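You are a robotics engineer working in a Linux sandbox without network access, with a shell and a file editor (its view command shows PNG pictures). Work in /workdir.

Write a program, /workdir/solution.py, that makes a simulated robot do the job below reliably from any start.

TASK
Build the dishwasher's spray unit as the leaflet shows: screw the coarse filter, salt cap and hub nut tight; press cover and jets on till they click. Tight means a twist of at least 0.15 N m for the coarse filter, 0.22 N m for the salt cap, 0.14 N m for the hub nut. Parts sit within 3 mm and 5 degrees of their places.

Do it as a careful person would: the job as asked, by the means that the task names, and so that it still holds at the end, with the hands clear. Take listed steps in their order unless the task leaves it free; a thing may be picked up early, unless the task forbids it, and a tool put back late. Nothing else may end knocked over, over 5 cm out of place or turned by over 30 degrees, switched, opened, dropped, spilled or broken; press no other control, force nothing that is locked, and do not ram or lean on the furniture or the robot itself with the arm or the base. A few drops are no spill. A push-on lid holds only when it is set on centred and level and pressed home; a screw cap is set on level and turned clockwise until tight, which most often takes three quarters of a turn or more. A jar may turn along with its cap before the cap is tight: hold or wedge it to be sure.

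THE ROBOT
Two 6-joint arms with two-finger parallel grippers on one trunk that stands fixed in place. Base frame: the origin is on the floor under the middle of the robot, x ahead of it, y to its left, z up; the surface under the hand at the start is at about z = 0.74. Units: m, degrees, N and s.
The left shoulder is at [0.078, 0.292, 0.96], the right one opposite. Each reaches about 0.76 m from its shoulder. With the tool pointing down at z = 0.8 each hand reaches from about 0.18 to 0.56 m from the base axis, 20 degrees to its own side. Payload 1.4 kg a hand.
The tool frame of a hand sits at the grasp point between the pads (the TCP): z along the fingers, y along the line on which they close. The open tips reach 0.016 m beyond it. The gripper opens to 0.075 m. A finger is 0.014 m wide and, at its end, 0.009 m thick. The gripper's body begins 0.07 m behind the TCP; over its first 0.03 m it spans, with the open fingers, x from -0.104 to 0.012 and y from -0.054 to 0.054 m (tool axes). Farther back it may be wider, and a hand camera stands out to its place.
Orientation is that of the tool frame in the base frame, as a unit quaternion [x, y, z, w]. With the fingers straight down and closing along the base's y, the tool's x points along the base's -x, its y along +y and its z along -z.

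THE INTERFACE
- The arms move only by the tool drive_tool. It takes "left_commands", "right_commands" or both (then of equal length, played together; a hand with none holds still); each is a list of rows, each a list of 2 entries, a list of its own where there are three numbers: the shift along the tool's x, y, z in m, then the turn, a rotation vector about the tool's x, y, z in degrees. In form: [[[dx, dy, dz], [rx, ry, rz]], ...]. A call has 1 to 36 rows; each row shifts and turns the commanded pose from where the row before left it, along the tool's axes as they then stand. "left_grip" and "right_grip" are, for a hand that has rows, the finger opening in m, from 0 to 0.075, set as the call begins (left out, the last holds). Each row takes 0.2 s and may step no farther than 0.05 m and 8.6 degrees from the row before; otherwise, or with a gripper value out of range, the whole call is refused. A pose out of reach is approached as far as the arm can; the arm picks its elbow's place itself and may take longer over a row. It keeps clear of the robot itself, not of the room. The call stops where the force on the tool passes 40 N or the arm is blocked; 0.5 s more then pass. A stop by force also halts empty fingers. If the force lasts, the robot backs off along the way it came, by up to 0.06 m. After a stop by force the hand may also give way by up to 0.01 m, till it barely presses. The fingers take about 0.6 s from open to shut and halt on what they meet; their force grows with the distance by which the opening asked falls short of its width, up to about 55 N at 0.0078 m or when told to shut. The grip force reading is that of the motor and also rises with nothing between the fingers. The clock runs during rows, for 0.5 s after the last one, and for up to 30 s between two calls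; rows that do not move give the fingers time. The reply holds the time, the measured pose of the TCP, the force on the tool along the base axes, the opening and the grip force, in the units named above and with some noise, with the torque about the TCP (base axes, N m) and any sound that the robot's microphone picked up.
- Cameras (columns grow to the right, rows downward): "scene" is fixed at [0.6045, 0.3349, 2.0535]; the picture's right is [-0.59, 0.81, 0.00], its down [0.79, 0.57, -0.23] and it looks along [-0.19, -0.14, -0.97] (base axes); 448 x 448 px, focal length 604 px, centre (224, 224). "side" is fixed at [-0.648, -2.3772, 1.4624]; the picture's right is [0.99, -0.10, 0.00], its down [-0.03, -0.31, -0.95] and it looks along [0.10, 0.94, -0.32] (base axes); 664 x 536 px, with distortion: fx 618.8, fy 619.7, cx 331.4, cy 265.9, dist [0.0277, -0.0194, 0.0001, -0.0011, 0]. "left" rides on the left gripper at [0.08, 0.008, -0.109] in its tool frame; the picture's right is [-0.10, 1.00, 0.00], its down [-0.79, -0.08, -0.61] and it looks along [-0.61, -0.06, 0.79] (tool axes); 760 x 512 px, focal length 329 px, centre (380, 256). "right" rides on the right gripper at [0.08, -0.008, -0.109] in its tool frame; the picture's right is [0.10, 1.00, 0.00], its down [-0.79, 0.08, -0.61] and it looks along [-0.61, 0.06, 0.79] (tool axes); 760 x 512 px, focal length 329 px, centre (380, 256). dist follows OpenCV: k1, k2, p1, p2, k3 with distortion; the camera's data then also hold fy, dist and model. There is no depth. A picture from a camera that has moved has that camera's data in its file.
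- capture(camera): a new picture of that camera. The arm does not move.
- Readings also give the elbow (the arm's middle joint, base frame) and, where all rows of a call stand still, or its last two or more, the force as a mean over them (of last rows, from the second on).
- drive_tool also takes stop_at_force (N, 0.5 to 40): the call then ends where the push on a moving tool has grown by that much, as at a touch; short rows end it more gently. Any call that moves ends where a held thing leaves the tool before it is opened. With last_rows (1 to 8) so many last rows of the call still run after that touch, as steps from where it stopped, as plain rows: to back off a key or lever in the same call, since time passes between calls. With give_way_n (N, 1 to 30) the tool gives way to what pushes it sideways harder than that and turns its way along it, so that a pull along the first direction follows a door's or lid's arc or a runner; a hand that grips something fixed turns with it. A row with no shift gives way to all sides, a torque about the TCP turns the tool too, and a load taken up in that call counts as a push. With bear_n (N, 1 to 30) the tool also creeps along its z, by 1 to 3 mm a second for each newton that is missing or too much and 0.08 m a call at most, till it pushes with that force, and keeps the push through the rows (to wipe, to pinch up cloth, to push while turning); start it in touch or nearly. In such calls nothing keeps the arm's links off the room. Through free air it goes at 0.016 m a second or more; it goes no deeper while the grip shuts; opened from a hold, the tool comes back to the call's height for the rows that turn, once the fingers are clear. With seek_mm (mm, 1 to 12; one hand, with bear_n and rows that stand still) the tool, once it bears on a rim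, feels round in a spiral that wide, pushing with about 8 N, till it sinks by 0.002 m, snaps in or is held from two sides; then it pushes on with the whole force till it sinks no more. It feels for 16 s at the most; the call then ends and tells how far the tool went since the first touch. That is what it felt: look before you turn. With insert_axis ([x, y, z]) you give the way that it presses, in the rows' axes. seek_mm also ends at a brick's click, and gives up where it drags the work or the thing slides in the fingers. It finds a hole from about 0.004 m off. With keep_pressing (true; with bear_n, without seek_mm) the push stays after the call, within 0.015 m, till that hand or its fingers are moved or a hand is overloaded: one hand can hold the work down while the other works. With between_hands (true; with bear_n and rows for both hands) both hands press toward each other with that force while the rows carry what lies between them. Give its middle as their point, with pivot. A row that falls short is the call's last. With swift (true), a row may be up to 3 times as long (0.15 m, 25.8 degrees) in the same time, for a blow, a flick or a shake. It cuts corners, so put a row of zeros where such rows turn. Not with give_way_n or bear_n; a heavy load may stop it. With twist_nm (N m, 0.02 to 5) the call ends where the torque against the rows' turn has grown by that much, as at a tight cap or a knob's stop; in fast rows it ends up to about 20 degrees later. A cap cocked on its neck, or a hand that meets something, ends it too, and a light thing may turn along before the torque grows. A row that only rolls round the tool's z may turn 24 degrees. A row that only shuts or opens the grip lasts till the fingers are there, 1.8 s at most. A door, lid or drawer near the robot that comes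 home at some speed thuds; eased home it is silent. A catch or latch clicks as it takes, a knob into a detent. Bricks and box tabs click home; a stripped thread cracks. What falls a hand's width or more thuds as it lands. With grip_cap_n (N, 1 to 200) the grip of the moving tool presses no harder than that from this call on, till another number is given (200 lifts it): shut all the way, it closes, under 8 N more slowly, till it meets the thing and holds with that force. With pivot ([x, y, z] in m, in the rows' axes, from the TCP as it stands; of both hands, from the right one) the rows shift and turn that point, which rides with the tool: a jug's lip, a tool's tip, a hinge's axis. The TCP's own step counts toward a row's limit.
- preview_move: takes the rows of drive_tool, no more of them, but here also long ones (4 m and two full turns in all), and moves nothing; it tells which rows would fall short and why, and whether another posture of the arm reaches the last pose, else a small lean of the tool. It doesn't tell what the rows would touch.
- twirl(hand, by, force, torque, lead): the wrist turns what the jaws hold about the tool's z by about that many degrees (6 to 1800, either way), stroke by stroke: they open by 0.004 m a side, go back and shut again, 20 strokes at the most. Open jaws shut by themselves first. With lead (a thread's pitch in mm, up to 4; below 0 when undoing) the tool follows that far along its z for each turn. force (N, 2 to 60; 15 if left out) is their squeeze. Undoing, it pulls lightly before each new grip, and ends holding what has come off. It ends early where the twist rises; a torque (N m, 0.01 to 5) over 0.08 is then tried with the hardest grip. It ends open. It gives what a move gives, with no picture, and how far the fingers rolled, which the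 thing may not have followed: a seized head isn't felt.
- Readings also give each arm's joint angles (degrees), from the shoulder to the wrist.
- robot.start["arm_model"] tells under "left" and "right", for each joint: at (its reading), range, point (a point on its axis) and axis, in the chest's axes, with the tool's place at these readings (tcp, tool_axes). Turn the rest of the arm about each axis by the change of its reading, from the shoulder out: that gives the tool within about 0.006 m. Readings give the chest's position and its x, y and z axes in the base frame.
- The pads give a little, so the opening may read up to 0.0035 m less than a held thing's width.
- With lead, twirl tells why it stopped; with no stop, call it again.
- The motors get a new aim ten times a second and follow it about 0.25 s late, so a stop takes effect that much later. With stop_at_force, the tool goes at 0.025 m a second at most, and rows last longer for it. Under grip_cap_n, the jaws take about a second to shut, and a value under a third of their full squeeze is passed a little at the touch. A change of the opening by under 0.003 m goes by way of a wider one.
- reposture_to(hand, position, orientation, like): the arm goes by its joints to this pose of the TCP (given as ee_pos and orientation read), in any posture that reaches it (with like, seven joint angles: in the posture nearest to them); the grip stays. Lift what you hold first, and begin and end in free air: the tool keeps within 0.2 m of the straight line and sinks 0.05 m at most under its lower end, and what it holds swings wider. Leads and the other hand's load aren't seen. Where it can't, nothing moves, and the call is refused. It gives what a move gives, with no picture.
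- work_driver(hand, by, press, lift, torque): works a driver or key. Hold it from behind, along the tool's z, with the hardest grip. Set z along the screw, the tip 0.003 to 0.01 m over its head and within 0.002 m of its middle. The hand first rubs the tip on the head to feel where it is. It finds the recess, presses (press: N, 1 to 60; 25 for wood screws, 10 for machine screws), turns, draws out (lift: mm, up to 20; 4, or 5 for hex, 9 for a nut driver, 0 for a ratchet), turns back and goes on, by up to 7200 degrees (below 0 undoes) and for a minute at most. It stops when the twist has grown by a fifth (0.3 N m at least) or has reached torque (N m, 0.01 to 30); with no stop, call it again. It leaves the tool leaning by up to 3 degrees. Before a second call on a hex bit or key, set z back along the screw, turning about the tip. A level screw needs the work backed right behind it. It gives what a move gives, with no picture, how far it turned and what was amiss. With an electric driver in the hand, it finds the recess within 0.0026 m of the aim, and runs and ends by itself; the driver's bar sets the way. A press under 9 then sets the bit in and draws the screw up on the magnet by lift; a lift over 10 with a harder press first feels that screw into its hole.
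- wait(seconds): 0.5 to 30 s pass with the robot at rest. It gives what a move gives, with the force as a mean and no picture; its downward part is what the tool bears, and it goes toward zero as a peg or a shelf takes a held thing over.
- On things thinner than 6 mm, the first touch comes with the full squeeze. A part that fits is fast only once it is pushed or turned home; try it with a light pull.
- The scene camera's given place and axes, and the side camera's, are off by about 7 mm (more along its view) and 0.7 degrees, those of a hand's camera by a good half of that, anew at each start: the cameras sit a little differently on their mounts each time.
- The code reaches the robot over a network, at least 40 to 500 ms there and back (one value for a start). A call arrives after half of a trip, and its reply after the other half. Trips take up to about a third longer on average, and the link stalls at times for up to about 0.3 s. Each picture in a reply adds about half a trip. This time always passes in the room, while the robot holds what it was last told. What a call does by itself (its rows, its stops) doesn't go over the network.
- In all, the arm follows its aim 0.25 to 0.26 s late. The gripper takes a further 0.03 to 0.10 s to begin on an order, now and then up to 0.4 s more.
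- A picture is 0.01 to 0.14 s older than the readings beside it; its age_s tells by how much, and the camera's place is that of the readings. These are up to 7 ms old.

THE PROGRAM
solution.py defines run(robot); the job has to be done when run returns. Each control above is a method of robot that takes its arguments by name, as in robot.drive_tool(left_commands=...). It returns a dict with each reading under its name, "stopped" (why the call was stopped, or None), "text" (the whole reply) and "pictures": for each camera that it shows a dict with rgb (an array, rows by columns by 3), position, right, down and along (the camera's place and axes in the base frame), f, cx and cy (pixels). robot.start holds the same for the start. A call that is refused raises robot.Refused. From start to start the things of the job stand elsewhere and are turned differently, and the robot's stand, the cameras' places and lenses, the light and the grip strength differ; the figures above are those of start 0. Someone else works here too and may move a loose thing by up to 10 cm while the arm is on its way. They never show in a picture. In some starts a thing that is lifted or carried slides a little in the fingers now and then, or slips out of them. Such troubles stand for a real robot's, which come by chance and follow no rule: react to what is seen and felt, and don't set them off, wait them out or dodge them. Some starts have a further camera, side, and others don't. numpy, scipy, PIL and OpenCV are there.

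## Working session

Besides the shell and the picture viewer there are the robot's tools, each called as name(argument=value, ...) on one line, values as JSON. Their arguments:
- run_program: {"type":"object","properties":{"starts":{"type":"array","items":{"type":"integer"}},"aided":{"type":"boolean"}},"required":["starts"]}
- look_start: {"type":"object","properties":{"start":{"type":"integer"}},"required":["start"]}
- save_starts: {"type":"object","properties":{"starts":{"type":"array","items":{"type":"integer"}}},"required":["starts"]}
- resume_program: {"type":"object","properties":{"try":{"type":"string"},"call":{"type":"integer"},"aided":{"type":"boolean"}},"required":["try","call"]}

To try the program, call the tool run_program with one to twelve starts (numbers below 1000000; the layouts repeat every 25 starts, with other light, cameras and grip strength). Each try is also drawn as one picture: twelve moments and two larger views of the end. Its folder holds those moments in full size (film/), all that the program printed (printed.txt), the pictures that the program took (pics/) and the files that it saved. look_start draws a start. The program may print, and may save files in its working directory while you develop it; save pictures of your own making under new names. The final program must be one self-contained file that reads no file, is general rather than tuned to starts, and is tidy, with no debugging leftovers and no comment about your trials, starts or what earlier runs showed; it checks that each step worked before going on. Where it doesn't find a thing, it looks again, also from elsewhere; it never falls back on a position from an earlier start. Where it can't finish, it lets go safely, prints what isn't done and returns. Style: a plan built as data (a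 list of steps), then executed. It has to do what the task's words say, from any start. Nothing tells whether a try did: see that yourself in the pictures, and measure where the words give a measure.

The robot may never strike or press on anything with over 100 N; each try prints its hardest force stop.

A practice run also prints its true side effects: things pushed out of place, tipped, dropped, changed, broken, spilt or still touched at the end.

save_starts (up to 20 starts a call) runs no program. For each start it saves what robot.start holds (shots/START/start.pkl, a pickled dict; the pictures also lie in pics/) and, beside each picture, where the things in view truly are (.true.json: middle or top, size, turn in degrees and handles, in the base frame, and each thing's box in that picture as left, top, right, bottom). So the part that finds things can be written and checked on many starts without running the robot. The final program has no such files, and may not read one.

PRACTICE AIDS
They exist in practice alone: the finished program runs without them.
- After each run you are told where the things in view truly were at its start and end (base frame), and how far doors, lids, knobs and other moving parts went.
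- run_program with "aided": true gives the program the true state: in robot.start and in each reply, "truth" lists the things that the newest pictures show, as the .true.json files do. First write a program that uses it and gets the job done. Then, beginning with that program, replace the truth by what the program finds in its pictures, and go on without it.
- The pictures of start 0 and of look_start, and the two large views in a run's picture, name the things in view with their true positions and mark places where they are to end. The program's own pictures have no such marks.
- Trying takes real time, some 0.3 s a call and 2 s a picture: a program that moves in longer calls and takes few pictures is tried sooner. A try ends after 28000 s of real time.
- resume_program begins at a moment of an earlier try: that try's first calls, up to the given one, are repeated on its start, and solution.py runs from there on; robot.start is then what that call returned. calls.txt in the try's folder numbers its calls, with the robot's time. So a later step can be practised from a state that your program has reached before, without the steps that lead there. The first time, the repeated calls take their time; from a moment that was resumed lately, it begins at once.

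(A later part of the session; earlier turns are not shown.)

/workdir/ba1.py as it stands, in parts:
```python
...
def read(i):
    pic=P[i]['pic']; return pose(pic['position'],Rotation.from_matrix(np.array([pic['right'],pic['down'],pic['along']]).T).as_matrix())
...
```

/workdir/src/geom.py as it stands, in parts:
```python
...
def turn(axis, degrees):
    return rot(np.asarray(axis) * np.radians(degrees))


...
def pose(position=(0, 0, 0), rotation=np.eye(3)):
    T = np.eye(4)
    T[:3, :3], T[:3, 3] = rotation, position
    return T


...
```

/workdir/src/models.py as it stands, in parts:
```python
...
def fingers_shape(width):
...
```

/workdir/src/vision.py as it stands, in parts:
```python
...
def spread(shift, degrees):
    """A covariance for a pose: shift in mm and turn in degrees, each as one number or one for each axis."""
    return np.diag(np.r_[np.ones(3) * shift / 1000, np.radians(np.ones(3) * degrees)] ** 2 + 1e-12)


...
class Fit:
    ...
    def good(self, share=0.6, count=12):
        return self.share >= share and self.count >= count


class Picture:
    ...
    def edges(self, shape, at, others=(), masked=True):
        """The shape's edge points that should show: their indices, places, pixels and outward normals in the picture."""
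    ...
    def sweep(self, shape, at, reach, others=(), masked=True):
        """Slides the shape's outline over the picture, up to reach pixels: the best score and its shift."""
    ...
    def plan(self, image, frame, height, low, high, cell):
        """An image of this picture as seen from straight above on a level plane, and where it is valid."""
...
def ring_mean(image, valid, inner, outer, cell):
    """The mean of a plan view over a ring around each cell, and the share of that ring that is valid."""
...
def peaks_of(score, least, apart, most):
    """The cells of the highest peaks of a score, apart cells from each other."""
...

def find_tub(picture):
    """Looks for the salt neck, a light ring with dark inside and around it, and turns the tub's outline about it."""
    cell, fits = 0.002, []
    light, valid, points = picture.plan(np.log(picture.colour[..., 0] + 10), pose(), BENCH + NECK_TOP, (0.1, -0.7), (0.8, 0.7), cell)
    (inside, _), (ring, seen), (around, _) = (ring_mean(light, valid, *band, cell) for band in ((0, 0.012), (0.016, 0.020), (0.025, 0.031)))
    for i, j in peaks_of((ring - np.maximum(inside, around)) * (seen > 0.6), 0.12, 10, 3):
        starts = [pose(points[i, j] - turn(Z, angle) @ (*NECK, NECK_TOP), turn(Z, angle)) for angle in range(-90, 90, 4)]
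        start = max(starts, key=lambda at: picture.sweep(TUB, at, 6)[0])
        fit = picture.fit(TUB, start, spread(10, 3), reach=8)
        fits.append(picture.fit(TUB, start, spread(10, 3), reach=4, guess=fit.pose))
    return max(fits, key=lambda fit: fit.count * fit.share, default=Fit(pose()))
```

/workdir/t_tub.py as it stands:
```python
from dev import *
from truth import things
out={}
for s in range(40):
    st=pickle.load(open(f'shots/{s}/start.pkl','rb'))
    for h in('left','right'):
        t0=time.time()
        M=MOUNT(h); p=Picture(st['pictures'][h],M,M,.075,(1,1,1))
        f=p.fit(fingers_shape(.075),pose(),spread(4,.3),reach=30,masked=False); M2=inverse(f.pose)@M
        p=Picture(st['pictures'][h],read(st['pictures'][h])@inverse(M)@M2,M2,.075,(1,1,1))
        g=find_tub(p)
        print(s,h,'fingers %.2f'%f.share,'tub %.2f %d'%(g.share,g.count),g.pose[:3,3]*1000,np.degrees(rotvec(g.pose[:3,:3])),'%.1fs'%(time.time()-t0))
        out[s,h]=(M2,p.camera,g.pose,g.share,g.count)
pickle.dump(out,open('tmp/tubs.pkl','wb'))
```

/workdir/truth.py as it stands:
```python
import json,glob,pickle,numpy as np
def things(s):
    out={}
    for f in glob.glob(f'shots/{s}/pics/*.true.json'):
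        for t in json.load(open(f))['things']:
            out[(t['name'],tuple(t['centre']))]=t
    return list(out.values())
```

```bash
cd /workdir && python3 -c "
import cv2,glob,numpy as np
fs=sorted(glob.glob('runs/007_start0/pics/0[0-9][0-9]_right.png'))[1:7]
ims=[cv2.resize(np.clip(255*(cv2.imread(f)[:330,130:630]/200.)**.7,0,255).astype('uint8'),None,fx=1.2,fy=1.2,interpolation=cv2.INTER_CUBIC) for f in fs]
cv2.imwrite('tmp/a.png',np.vstack([np.hstack(ims[i:i+3]) for i in range(0,6,3)]))
import pickle; st,log=pickle.load(open('runs/007_start0/log.pkl','rb')); p=[l for l in log if l['kind']=='pic'][1]['pic']; print({k:v for k,v in p.items() if k!='rgb'})
"; cat > stat2.py <<'E'
from dev import *
from truth import things
for s in range(25):
    L=[]
    for t in things(s):
        if t['name'] in('crumb catcher','trap body','trap bottom','leaflet','washer rest'): continue
        c=np.array(t['centre'][:2]); dl,dr=np.hypot(*(c-(.06,.3))),np.hypot(*(c-(.06,-.3)))
        if dl>.55: L.append(f"{t['name'][:10]} {dl:.2f}/{dr:.2f}"+('!!' if min(dl,dr)>.55 else ''))
    print(s,', '.join(L))
E
python3 stat2.py
```

```text
{'position': array([0.2885, 0.11  , 1.0433]), 'right': array([ 0.0973,  0.9952, -0.0053]), 'down': array([ 0.7882, -0.0737,  0.611 ]), 'along': array([ 0.6077, -0.0636, -0.7916]), 'f': 329.3, 'cx': 380.0, 'cy': 256.0, 'age_s': 0.119}
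0 coarse fil 0.57/0.61!!, salt cap 0.66/0.57!!
1 bearing wa 0.55/0.45, salt cap 0.70/0.51, orange jet 0.63/0.47, white jet 0.62/0.52, white jet 0.59/0.42
2 coarse fil 0.64/0.50, salt cap 0.57/0.55!!, white jet 0.60/0.38
3 fine filte 0.70/0.64!!, salt seal 0.59/0.52, bearing wa 0.64/0.49, spray arm 0.61/0.82!!, pump cover 0.63/0.34, coarse fil 0.57/0.62!!, salt cap 0.67/0.44, orange jet 0.79/0.52
4 fine filte 0.60/0.52, salt seal 0.56/0.24, bearing wa 0.63/0.22, salt cap 0.66/0.47, hub nut 0.71/0.39
5 fine filte 0.64/0.56!!, bearing wa 0.57/0.39, salt cap 0.70/0.47, white jet 0.62/0.38
6 drain valv 0.60/0.40, salt cap 0.71/0.47, white jet 0.57/0.19, white jet 0.59/0.24
7 drain valv 0.61/0.54, fine filte 0.65/0.63!!, salt seal 0.59/0.46, bearing wa 0.65/0.43, pump cover 0.57/0.57!!, salt cap 0.77/0.52, hub nut 0.56/0.27, orange jet 0.57/0.34, orange jet 0.66/0.52, white jet 0.73/0.61!!
8 fine filte 0.59/0.76!!, bearing wa 0.59/0.49, spray arm 0.58/0.92!!, pump cover 0.62/0.42, coarse fil 0.71/0.56!!, hub nut 0.62/0.59!!, white jet 0.57/0.34
9 salt seal 0.59/0.49, bearing wa 0.64/0.46, spray arm 0.58/0.87!!, coarse fil 0.65/0.61!!, salt cap 0.75/0.59!!, white jet 0.61/0.39
10 drain valv 0.58/0.23, coarse fil 0.59/0.48, salt cap 0.69/0.45, hub nut 0.72/0.38, white jet 0.60/0.34
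11 drain valv 0.57/0.49, fine filte 0.61/0.66!!, salt seal 0.62/0.46, bearing wa 0.69/0.46, coarse fil 0.65/0.58!!, salt cap 0.76/0.60!!, orange jet 0.56/0.28, white jet 0.70/0.54, white jet 0.66/0.32
12 drain valv 0.66/0.38, salt seal 0.60/0.46, bearing wa 0.65/0.44, spray arm 0.56/0.78!!, pump cover 0.64/0.63!!, coarse fil 0.58/0.56!!, salt cap 0.70/0.58!!, hub nut 0.61/0.27, orange jet 0.61/0.65!!, orange jet 0.67/0.51, white jet 0.60/0.39, white jet 0.71/0.38
13 salt cap 0.59/0.53, hub nut 0.60/0.42
14 bearing wa 0.55/0.42, coarse fil 0.64/0.63!!, salt cap 0.74/0.61!!, hub nut 0.67/0.48, orange jet 0.76/0.56!!, white jet 0.56/0.51, white jet 0.61/0.47
15 fine filte 0.56/0.57!!, bearing wa 0.60/0.35, pump cover 0.60/0.66!!, coarse fil 0.63/0.51, salt cap 0.78/0.53, hub nut 0.59/0.27, white jet 0.72/0.44, white jet 0.66/0.31
16 drain valv 0.67/0.64!!, fine filte 0.66/0.56!!, salt seal 0.56/0.50, bearing wa 0.60/0.46, spray arm 0.61/0.88!!, pump cover 0.73/0.65!!, hub nut 0.58/0.28, orange jet 0.63/0.42, white jet 0.59/0.34
17 fine filte 0.60/0.69!!, salt seal 0.59/0.53, bearing wa 0.64/0.50, spray arm 0.56/0.89!!, hub nut 0.62/0.40, orange jet 0.58/0.43
18 bearing wa 0.60/0.30, coarse fil 0.58/0.47, salt cap 0.73/0.45, hub nut 0.56/0.18, white jet 0.64/0.45, white jet 0.66/0.49
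19 drain valv 0.58/0.42, spray arm 0.58/0.90!!, coarse fil 0.62/0.64!!, salt cap 0.65/0.56!!, white jet 0.61/0.46
20 fine filte 0.59/0.61!!, salt seal 0.61/0.44, bearing wa 0.64/0.39, spray arm 0.56/0.79!!, pump cover 0.58/0.51, salt cap 0.78/0.61!!, hub nut 0.68/0.36, orange jet 0.75/0.48
21 drain valv 0.56/0.30, bearing wa 0.59/0.41, salt cap 0.65/0.60!!, orange jet 0.63/0.39, white jet 0.55/0.58!!
22 drain valv 0.71/0.34, mesh plate 0.64/0.66!!, fine filte 0.82/0.44, salt seal 0.74/0.31, bearing wa 0.78/0.29, spray arm 0.78/0.68!!, pump cover 0.71/0.17, coarse fil 0.56/0.24, salt cap 0.85/0.31, hub nut 0.91/0.39, orange jet 0.76/0.49, white jet 0.85/0.37
23 drain valv 0.56/0.39, fine filte 0.81/0.62!!, salt seal 0.60/0.48, bearing wa 0.66/0.47, spray arm 0.56/0.76!!, pump cover 0.67/0.26, coarse fil 0.67/0.61!!, salt cap 0.65/0.34, hub nut 0.74/0.48, orange jet 0.74/0.58!!, white jet 0.63/0.28
24 drain valv 0.56/0.37, hub nut 0.66/0.57!!, orange jet 0.61/0.49, white jet 0.68/0.49
```

View /workdir/tmp/a.png

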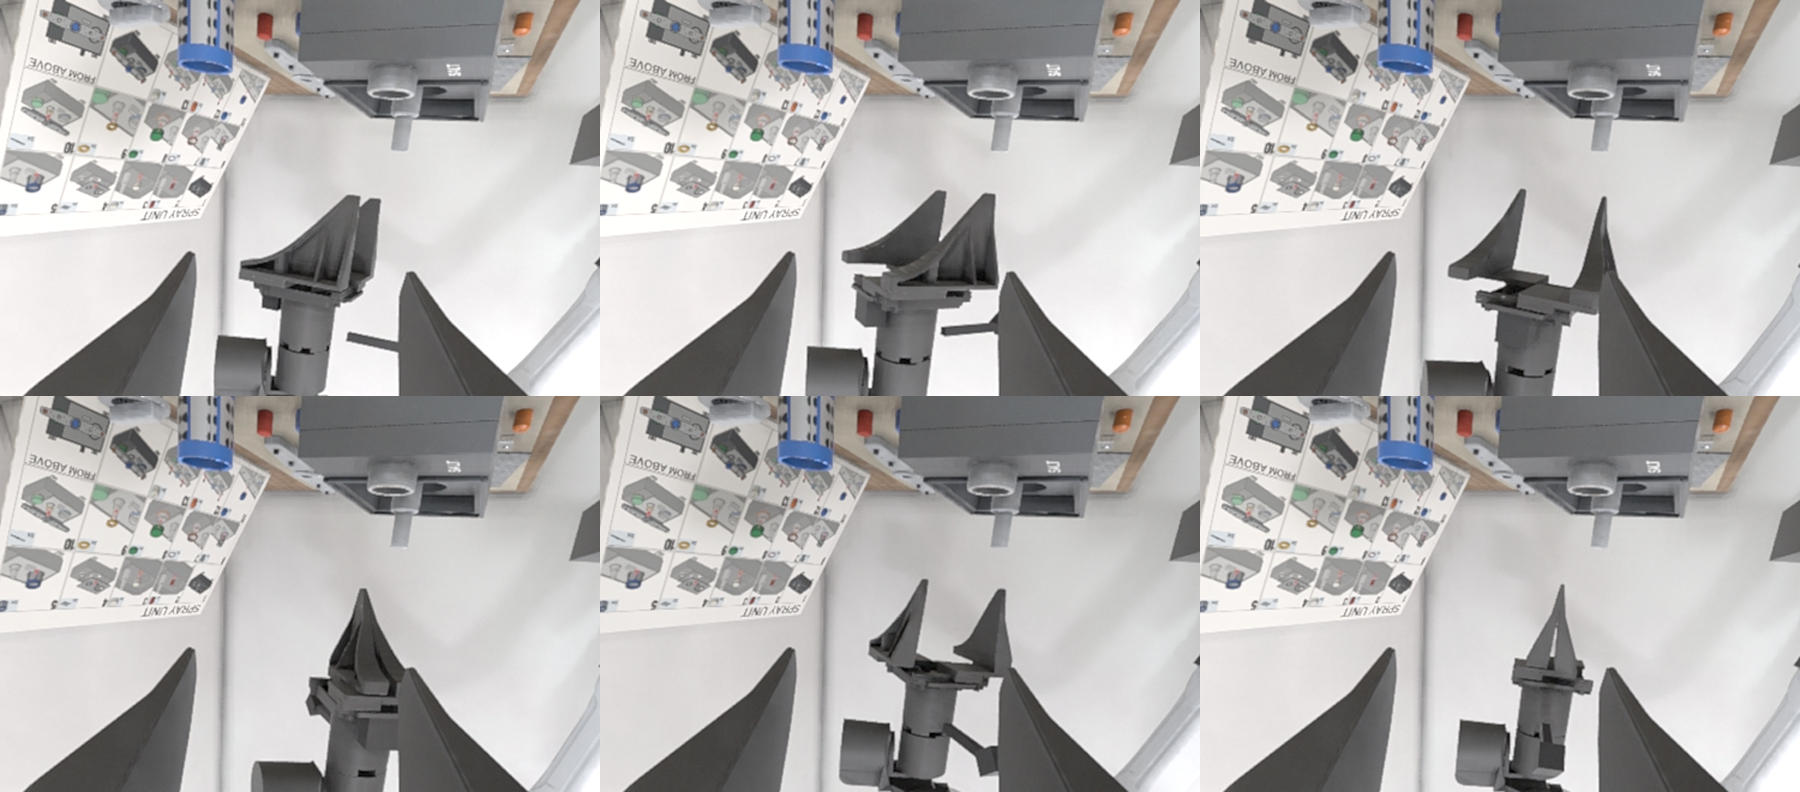

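```bash
cd /workdir && python3 -c "
import cv2,pickle,numpy as np
G,C=pickle.load(open('tmp/ba1.pkl','rb')); print(' '.join(f'{k}={v*1000:.1f}' for k,v in G.items()))
a=cv2.imread('runs/006_start0/pics/032_left.png')[60:200,70:680]; b=cv2.imread('runs/006_start0/pics/027_left.png')[0:220,200:580]; c=cv2.imread('runs/006_start0/pics/024_left.png')[100:320,70:300]
im=np.vstack([a,np.hstack([b,c])])
cv2.imwrite('tmp/a.png',cv2.resize(np.clip(255*(im/210.)**.9,0,255).astype('uint8'),None,fx=3,fy=3,interpolation=cv2.INTER_CUBIC))"
```

```text
tx=360.2 ty=184.8 tyaw=-0.3 W=74.8 ys=-109.6 y0=-50.0 y1=149.9 zb=75.1 zr=81.5 rb=2.7 ny=-78.0 nro=20.1 nri=16.0 nz=93.6 nb=1.7 r1=14.0 zs=98.2 b1=1.4 r2=8.9 zt=131.3 b2=-0.7 zf=56.2 sx=-0.0 sy=95.1 sr=28.4 dx=-36.0 dy=40.1 dr=9.5 seal_i=21.1 washer_i=10.2 fb=26.0 fc=52.2 fi=24.3 cb=18.1 cz0=40.5 cz1=45.4 ci=18.0 chw=6.2 chl=27.9 hubi=9.5 peg1=129.7 peg2=71.9 pegr=4.0 pegz=19.4 bz=15.0 bw=18.9 bx=55.0 tw=11.6 tl=145.0 pz=3.4 pbx=-45.1 pby=-0.3 pbi=29.5 pbo=33.2 psx=50.6 psy=-0.0 psi=16.8 pso=20.3 hx=11.3 hy=-36.8 hl=17.8 hw=6.5 hb=1.1 pl=91.5 pw=66.8 prz=5.6 f=329595.1 k1=-0.1 bv_valve=2.3 bv_cover=1.8 bv_nut=2.3 bv_cap=2.2 bv_oj=1.3 bv_wj=1.5 r_valve=9.0 r_cover=16.0 r_nut=16.6 r_cap=26.2 r_oj=7.6 r_wj=8.0 r_seal=25.9 r_washer=16.9 r_fine=28.0 r_coarse=28.0 r_hub=21.9 z_seal=5.2 z_washer=6.0 valve_x=528.5 valve_y=185.2 plate_x=326.5 plate_y=440.0 plate_yaw=1434.8 fine_x=561.1 fine_y=122.1 seal_x=475.3 seal_y=30.7 washer_x=450.1 washer_y=-39.0 arm_x=566.6 arm_y=402.5 arm_yaw=-1646.1 cover_x=362.3 cover_y=-20.8 coarse_x=568.6 coarse_y=34.4 coarse_yaw=-3111.5 cap_x=588.7 cap_y=-91.9 nut_x=477.9 nut_y=197.4 oj_x=267.0 oj_y=227.0 oj2_x=379.1 oj2_y=47.8 wj_x=360.5 wj_y=-148.5 wj2_x=308.8 wj2_y=21.1
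```

View /workdir/tmp/a.png

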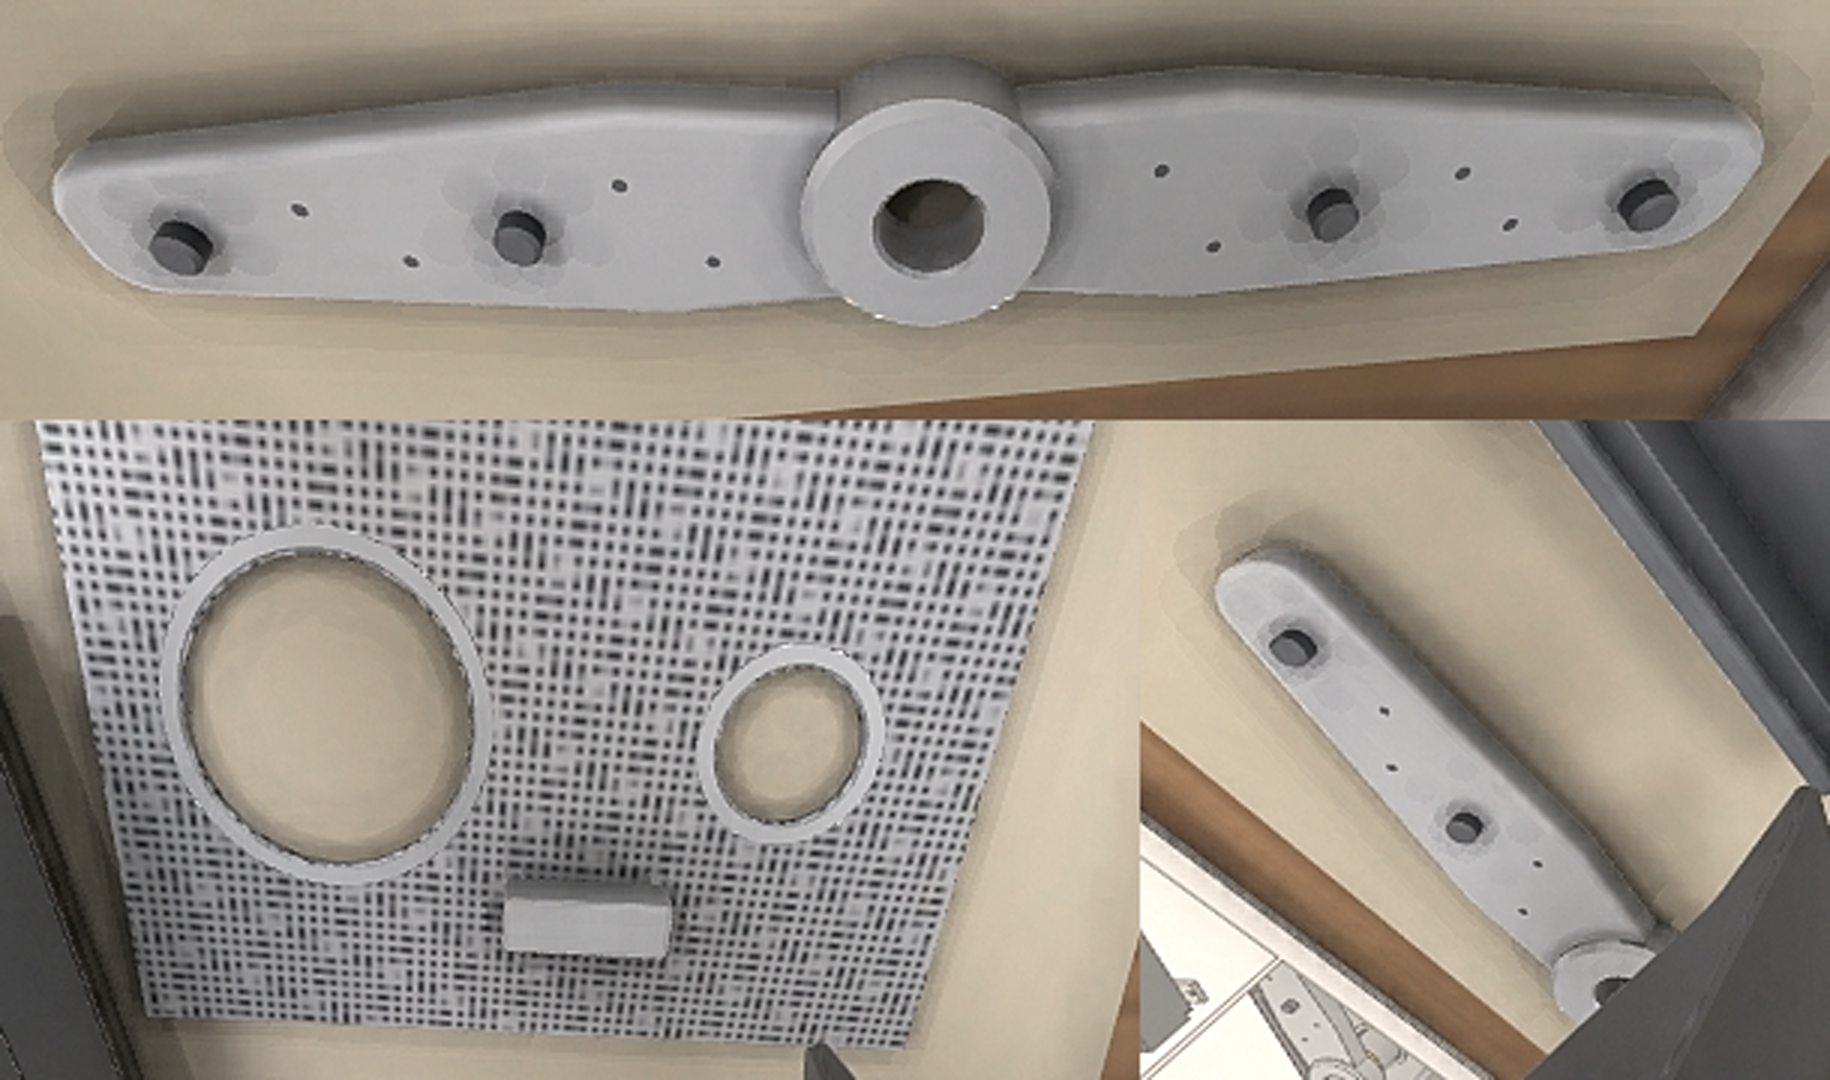

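View /workdir/runs/008_start0/film.png

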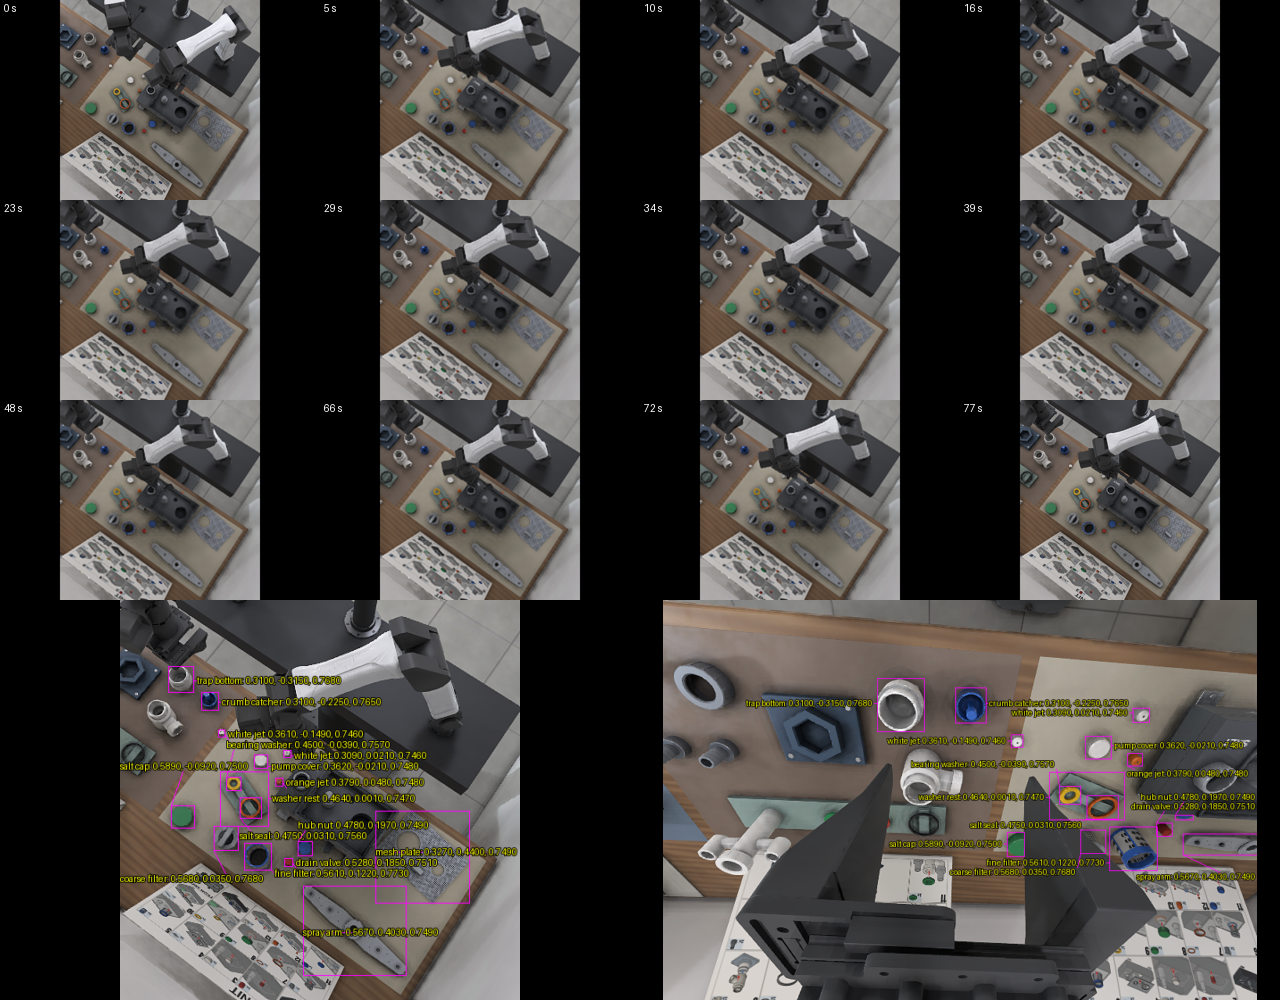

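```bash
cd /workdir && python3 - <<'E'
import re
s=open('src/vision.py').read()
i=s.index('def find_tub')
s=s[:i]+'''def find_tub(picture):
    """Looks for the salt neck, a light ring with dark inside and around it, and turns the tub's outline about it."""
    cell, fits = 0.002, []
    light, valid, points = picture.plan(np.log(picture.colour[..., 0] + 10), pose(), BENCH + NECK_TOP, (0.1, -0.7), (0.8, 0.7), cell)
    (inside, _), (ring, seen), (around, _) = (ring_mean(light, valid, *band, cell) for band in ((0, 0.012), (0.016, 0.020), (0.025, 0.031)))
    for i, j in peaks_of((ring - np.maximum(inside, around)) * (seen > 0.6), 0.12, 10, 3):
        starts = [pose(points[i, j] - turn(Z, angle) @ (*NECK, NECK_TOP), turn(Z, angle)) for angle in range(-80, 81, 4)]
        scores = np.array([[picture.sweep(TUB, at, 9)[0] * len(picture.edges(TUB, at)[0]) ** 0.5] for at in starts])
        for k, _ in peaks_of(scores, 0, 1, 3):
            fit = picture.fit(TUB, starts[k], spread(10, 3), reach=10)
            fits.append(picture.fit(TUB, starts[k], spread(10, 3), reach=4, guess=fit.pose))
            if fits[-1].good(0.9, 150):
                return fits[-1]
    return Fit(pose())


def find_fingers(picture, width, depths):
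    """Where the tool lies in a picture whose camera stands at its supposed mount."""
    shape, view = fingers_shape(width), picture.camera[:3, 2]
    starts = sorted((pose(depth * view) for depth in depths), key=lambda at: -picture.sweep(shape, at, 30, masked=False)[0])
    fits = [picture.fit(shape, pose(), spread(4, 0.3), reach=30, masked=False, guess=start) for start in starts[:3]]
    fits = [picture.fit(shape, pose(), spread(4, 0.3), reach=4, masked=False, guess=fit.pose) for fit in fits]
    return max(fits, key=lambda fit: fit.count)
'''
open('src/vision.py','w').write(s)
s=open('t_tub.py').read()
s=s.replace("p.fit(fingers_shape(.075),pose(),spread(4,.3),reach=30,masked=False)","find_fingers(p,.075,np.arange(-.012,.013,.002))")
s=s.replace("print(s,h,'fingers %.2f'%f.share,","print(s,h[0],'f %.2f'%f.share,f.pose[:3,3]*1000,")
open('t_tub.py','w').write(s)
E
python3 t_tub.py
```

```text
0 l f 0.91 [ 1.64  0.84 -0.9 ] tub 1.00 305 [358.3  167.63 739.03] [-2.53  0.25 -0.66] 1.4s
0 r f 0.97 [ 2.19  0.1  -4.55] tub 0.97 291 [355.92 177.89 732.77] [-1.43  0.64  1.57] 1.3s
1 l f 0.88 [-7.09 -1.42 -0.42] tub 0.98 307 [345.46 179.26 732.38] [-1.84  2.71  1.92] 1.4s
1 r f 0.99 [-0.55  1.58  2.51] tub 0.00 0 [0. 0. 0.] [0. 0. 0.] 3.2s
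2 l f 0.95 [-2.81 -1.23  2.99] tub 0.97 331 [309.32 166.66 736.6 ] [-2.7  -0.46  1.38] 1.3s
2 r f 0.93 [-6.01  0.86  2.33] tub 0.96 165 [295.75 186.15 742.74] [0.55 2.76 0.4 ] 1.2s
3 l f 0.89 [0.63 3.68 2.06] tub 0.95 255 [477.85  88.11 747.06] [-0.66 -1.93  1.34] 1.2s
3 r f 0.97 [-2.62  0.98 -2.59] tub 0.00 0 [0. 0. 0.] [0. 0. 0.] 3.0s
4 l f 0.95 [ 5.34 -0.52 -6.49] tub 0.00 0 [0. 0. 0.] [0. 0. 0.] 3.4s
4 r f 0.96 [ 0.59  3.07 -0.61] tub 0.92 248 [324.07  31.65 732.88] [-0.89  0.49 -2.95] 1.4s
5 l f 0.95 [0.97 3.82 6.74] tub 0.97 322 [343.02 165.65 734.82] [ 3.76  4.6  -0.01] 1.3s
5 r f 0.95 [ 0.79 -0.18 -1.19] tub 0.99 282 [337.23 164.64 755.85] [3.45 0.9  3.64] 1.2s
6 l f 1.00 [ 1.97  3.13 -4.07] tub 0.93 277 [295.18  84.68 739.07] [-0.14  4.6   1.5 ] 1.1s
6 r f 0.95 [1.84 0.62 0.36] tub 0.95 252 [292.73  88.51 742.  ] [0.65 1.84 2.13] 1.4s
7 l f 0.79 [-7.59 -2.09  4.18] tub 0.99 267 [413.42  57.64 745.76] [-4.91 -1.15  3.75] 1.3s
7 r f 0.96 [ 3.92 -0.66  0.77] tub 0.98 290 [405.08  85.76 737.69] [0.09 1.37 0.2 ] 1.5s
8 l f 0.91 [ 6.11 -2.91 -3.83] tub 0.97 275 [376.82 167.69 733.89] [-0.58  4.23 -3.24] 1.4s
8 r f 0.96 [-5.44  3.7   1.72] tub 0.94 275 [411.04 186.12 732.52] [-1.09 -0.66  1.33] 1.3s
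9 l f 0.92 [ 9.35  0.94 -4.  ] tub 0.99 277 [402.13 144.38 734.83] [0.39 1.52 1.87] 1.3s
9 r f 0.92 [-4.03 -3.72  0.06] tub 0.94 275 [391.94 149.54 744.04] [1.43 1.5  2.68] 1.3s
10 l f 0.95 [-3.68 -2.71  2.6 ] tub 0.92 273 [315.9   73.59 745.61] [-2.28  1.61  3.34] 1.3s
10 r f 1.00 [ 0.91 -2.21 -1.68] tub 0.96 218 [340.95  79.01 736.  ] [-0.66 -0.84 -3.75] 1.3s
11 l f 0.86 [ 4.88  1.6  -0.78] tub 0.97 290 [410.44  72.49 740.32] [-1.31  0.14 -1.45] 1.2s
11 r f 0.97 [ 0.17  2.22 -2.37] tub 0.00 0 [0. 0. 0.] [0. 0. 0.] 3.5s
12 l f 0.92 [ 0.19  0.9  -3.92] tub 0.94 266 [404.49  88.85 733.49] [ 1.28 -0.7  -2.71] 1.4s
12 r f 0.97 [ 0.41 -1.9  -4.15] tub 0.95 281 [399.4   76.94 724.88] [-1.27  3.87 -1.05] 1.4s
13 l f 0.92 [-2.78 -0.87  3.43] tub 0.99 331 [311.74 179.51 738.91] [-0.7  -2.03  5.06] 1.3s
13 r f 0.95 [-1.18  1.05 -1.1 ] tub 0.00 0 [0. 0. 0.] [0. 0. 0.] 3.0s
14 l f 0.79 [ 2.05 -4.36 -1.97] tub 0.92 229 [423.54 121.51 744.17] [-1.63 -2.29  0.66] 1.1s
14 r f 0.97 [-0.52 -0.22  0.11] tub 0.94 270 [421.2  143.83 748.31] [ 1.68 -0.03 -1.87] 1.2s
15 l f 0.84 [ 4.51 -1.84 -7.46] tub 0.98 309 [403.34  71.93 738.03] [-3.19  0.78  3.67] 1.2s
15 r f 0.99 [-0.99 -0.46 -5.4 ] tub 0.97 269 [398.61  89.48 738.  ] [-0.21 -0.29  2.61] 1.2s
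16 l f 0.99 [-1.09 -0.07 -5.86] tub 0.95 260 [458.04 116.57 746.98] [-3.08  1.82  0.35] 0.9s
16 r f 0.97 [-2.11  2.54  6.39] tub 0.98 268 [436.62 141.61 731.69] [-0.4   1.44  3.08] 1.2s
17 l f 0.82 [-5.2  -0.39 -1.98] tub 0.98 307 [418.84 177.57 741.3 ] [-1.01 -1.4   1.79] 1.4s
17 r f 0.97 [ 0.39  3.63 -0.9 ] tub 0.99 264 [381.42 191.04 738.74] [0.68 3.05 2.83] 1.3s
18 l f 0.96 [-2.54  2.23 -3.55] tub 0.95 315 [314.3   70.03 739.4 ] [-1.37 -0.97 -3.36] 1.4s
18 r f 0.96 [-1.37 -0.9  -1.14] tub 0.92 266 [312.24  94.88 744.88] [ 1.56  0.37 -0.68] 1.2s
19 l f 0.83 [-0.12  1.39 -1.5 ] tub 0.97 298 [419.33 158.1  740.48] [-2.48 -1.45 -4.55] 1.3s
19 r f 0.92 [ 6.01 -2.65 -3.32] tub 0.00 0 [0. 0. 0.] [0. 0. 0.] 3.1s
20 l f 0.74 [-3.05  2.38  0.86] tub 0.94 286 [407.48  78.25 737.79] [-0.52  1.   -1.69] 1.3s
20 r f 0.95 [  3.69  -3.74 -14.13] tub 0.00 0 [0. 0. 0.] [0. 0. 0.] 3.1s
21 l f 0.96 [-1.41 -0.02 10.04] tub 0.93 271 [351.32 139.61 729.65] [ 0.82  0.26 -1.62] 1.2s
21 r f 0.96 [-1.2   1.66 -2.58] tub 0.95 275 [346.46 134.31 735.15] [-0.58  1.03  2.4 ] 1.3s
22 l f 0.97 [-1.04 -0.57  2.29] tub 0.00 0 [0. 0. 0.] [0. 0. 0.] 0.6s
22 r f 0.86 [-3.85  2.13  2.13] tub 0.00 0 [0. 0. 0.] [0. 0. 0.] 3.5s
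23 l f 0.91 [-0.73 -2.01  1.9 ] tub 0.99 274 [432.05  35.12 745.42] [-0.98 -1.59  2.92] 1.4s
23 r f 0.99 [ 0.55  0.08 -3.29] tub 0.97 271 [432.21  45.11 751.74] [ 1.45 -3.46 -0.75] 1.3s
24 l f 0.96 [-0.14 -1.74 -2.54] tub 0.97 282 [350.59 143.52 727.57] [1.53 2.32 0.37] 2.5s
24 r f 0.92 [ 2.56 -4.24 -1.03] tub 0.97 287 [351.16 138.89 742.29] [ 1.04  2.44 -0.15] 1.4s
25 l f 0.92 [-1.16  1.75 -3.14] tub 0.93 311 [358.43 167.9  737.13] [-2.7   0.33 -0.69] 1.3s
25 r f 0.95 [-4.74  4.96 -0.85] tub 0.98 292 [354.5  179.15 734.06] [-1.26  0.34  2.05] 1.3s
26 l f 0.87 [ 6.13 -0.33 -1.44] tub 0.95 266 [373.07 178.23 746.99] [-1.91 -0.03  1.87] 1.3s
26 r f 0.97 [ 3.87 -3.98 -1.71] tub 0.97 239 [365.75 194.29 740.73] [ 0.   -2.92  1.89] 1.4s
27 l f 0.96 [ 4.6  -2.42 -7.18] tub 0.95 271 [327.2  190.69 741.09] [-0.18 -2.19  1.11] 1.3s
27 r f 0.93 [-0.12 -1.44 -2.08] tub 0.00 0 [0. 0. 0.] [0. 0. 0.] 3.2s
28 l f 0.89 [ 6.36 -1.33 -3.55] tub 0.95 196 [472.45  79.76 746.78] [-1.64 -1.52  1.31] 1.3s
28 r f 0.95 [ 1.08 -1.06 -3.51] tub 0.99 275 [476.37  97.6  754.04] [ 1.88 -1.65 -0.61] 1.5s
29 l f 0.92 [ 3.32  2.14 -8.7 ] tub 0.00 0 [0. 0. 0.] [0. 0. 0.] 3.0s
29 r f 0.99 [1.78 3.12 4.16] tub 0.92 257 [326.79  28.68 733.29] [-0.88  0.69 -3.05] 1.1s
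30 l f 0.92 [ 0.35 -0.19  3.13] tub 0.97 316 [342.6  164.42 732.42] [3.84 5.16 0.12] 1.3s
30 r f 0.95 [-5.5  -3.67  5.96] tub 0.99 268 [341.27 159.46 756.18] [3.21 0.12 3.5 ] 1.4s
31 l f 0.95 [-4.42  7.93  8.51] tub 0.97 327 [300.15 113.04 732.6 ] [3.09 3.81 1.96] 1.4s
31 r f 0.99 [-4.58 -0.43  1.81] tub 0.97 276 [294.65  88.77 742.38] [0.75 1.77 2.01] 1.3s
32 l f 0.83 [-0.88 -0.08  3.46] tub 0.99 299 [411.34  54.45 745.33] [-5.14 -1.34  3.4 ] 1.3s
32 r f 0.96 [ 2.1   6.88 -1.58] tub 0.93 262 [404.92  89.1  737.44] [0.38 1.38 0.38] 1.2s
33 l f 0.89 [ 0.25 -0.94 -3.77] tub 0.94 272 [377.06 166.82 734.28] [-0.61  4.28 -3.39] 1.4s
33 r f 0.96 [-1.59 -0.45 -4.31] tub 0.00 0 [0. 0. 0.] [0. 0. 0.] 3.5s
34 l f 0.79 [ 0.25  2.23 -2.34] tub 0.97 298 [403.16 143.72 734.11] [0.37 2.24 1.91] 1.4s
34 r f 0.99 [ 7.91 -4.39 -5.49] tub 0.95 172 [391.6  146.26 746.5 ] [1.24 0.64 2.55] 1.3s
35 l f 0.92 [ 0.12 -2.2   1.43] tub 0.92 271 [314.18  71.27 746.72] [-2.59  1.81  2.6 ] 1.4s
35 r f 0.92 [ 3.36 -3.12 -2.95] tub 0.00 0 [0. 0. 0.] [0. 0. 0.] 3.4s
36 l f 0.82 [-0.2   0.08 -0.71] tub 0.97 285 [408.3   73.36 739.5 ] [-1.19  0.47 -1.33] 1.5s
36 r f 0.96 [-1.8  -0.13 -1.44] tub 0.98 287 [394.97  96.29 738.09] [-0.58 -1.22  5.31] 1.3s
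37 l f 0.97 [-1.15  1.72 -2.97] tub 0.91 264 [397.01  94.88 726.54] [ 2.15  0.09 -2.47] 1.3s
37 r f 0.97 [-7.51  1.53  1.46] tub 0.95 280 [397.92  78.29 727.46] [-1.09  3.47 -0.42] 1.3s
38 l f 1.00 [-3.    0.85  2.81] tub 0.96 330 [317.53 180.92 737.  ] [ 0.1  -2.26  4.9 ] 1.2s
38 r f 1.00 [-1.82  5.76  1.14] tub 0.98 268 [304.22 199.04 749.13] [ 2.14  1.33 -0.18] 1.2s
39 l f 0.86 [  6.34  -0.35 -10.42] tub 0.97 277 [419.66 115.48 745.3 ] [-2.64 -1.95  1.05] 1.2s
39 r f 0.93 [-7.    0.29  6.23] tub 0.96 278 [423.82 143.34 745.21] [ 1.51 -0.23 -1.79] 1.3s
```

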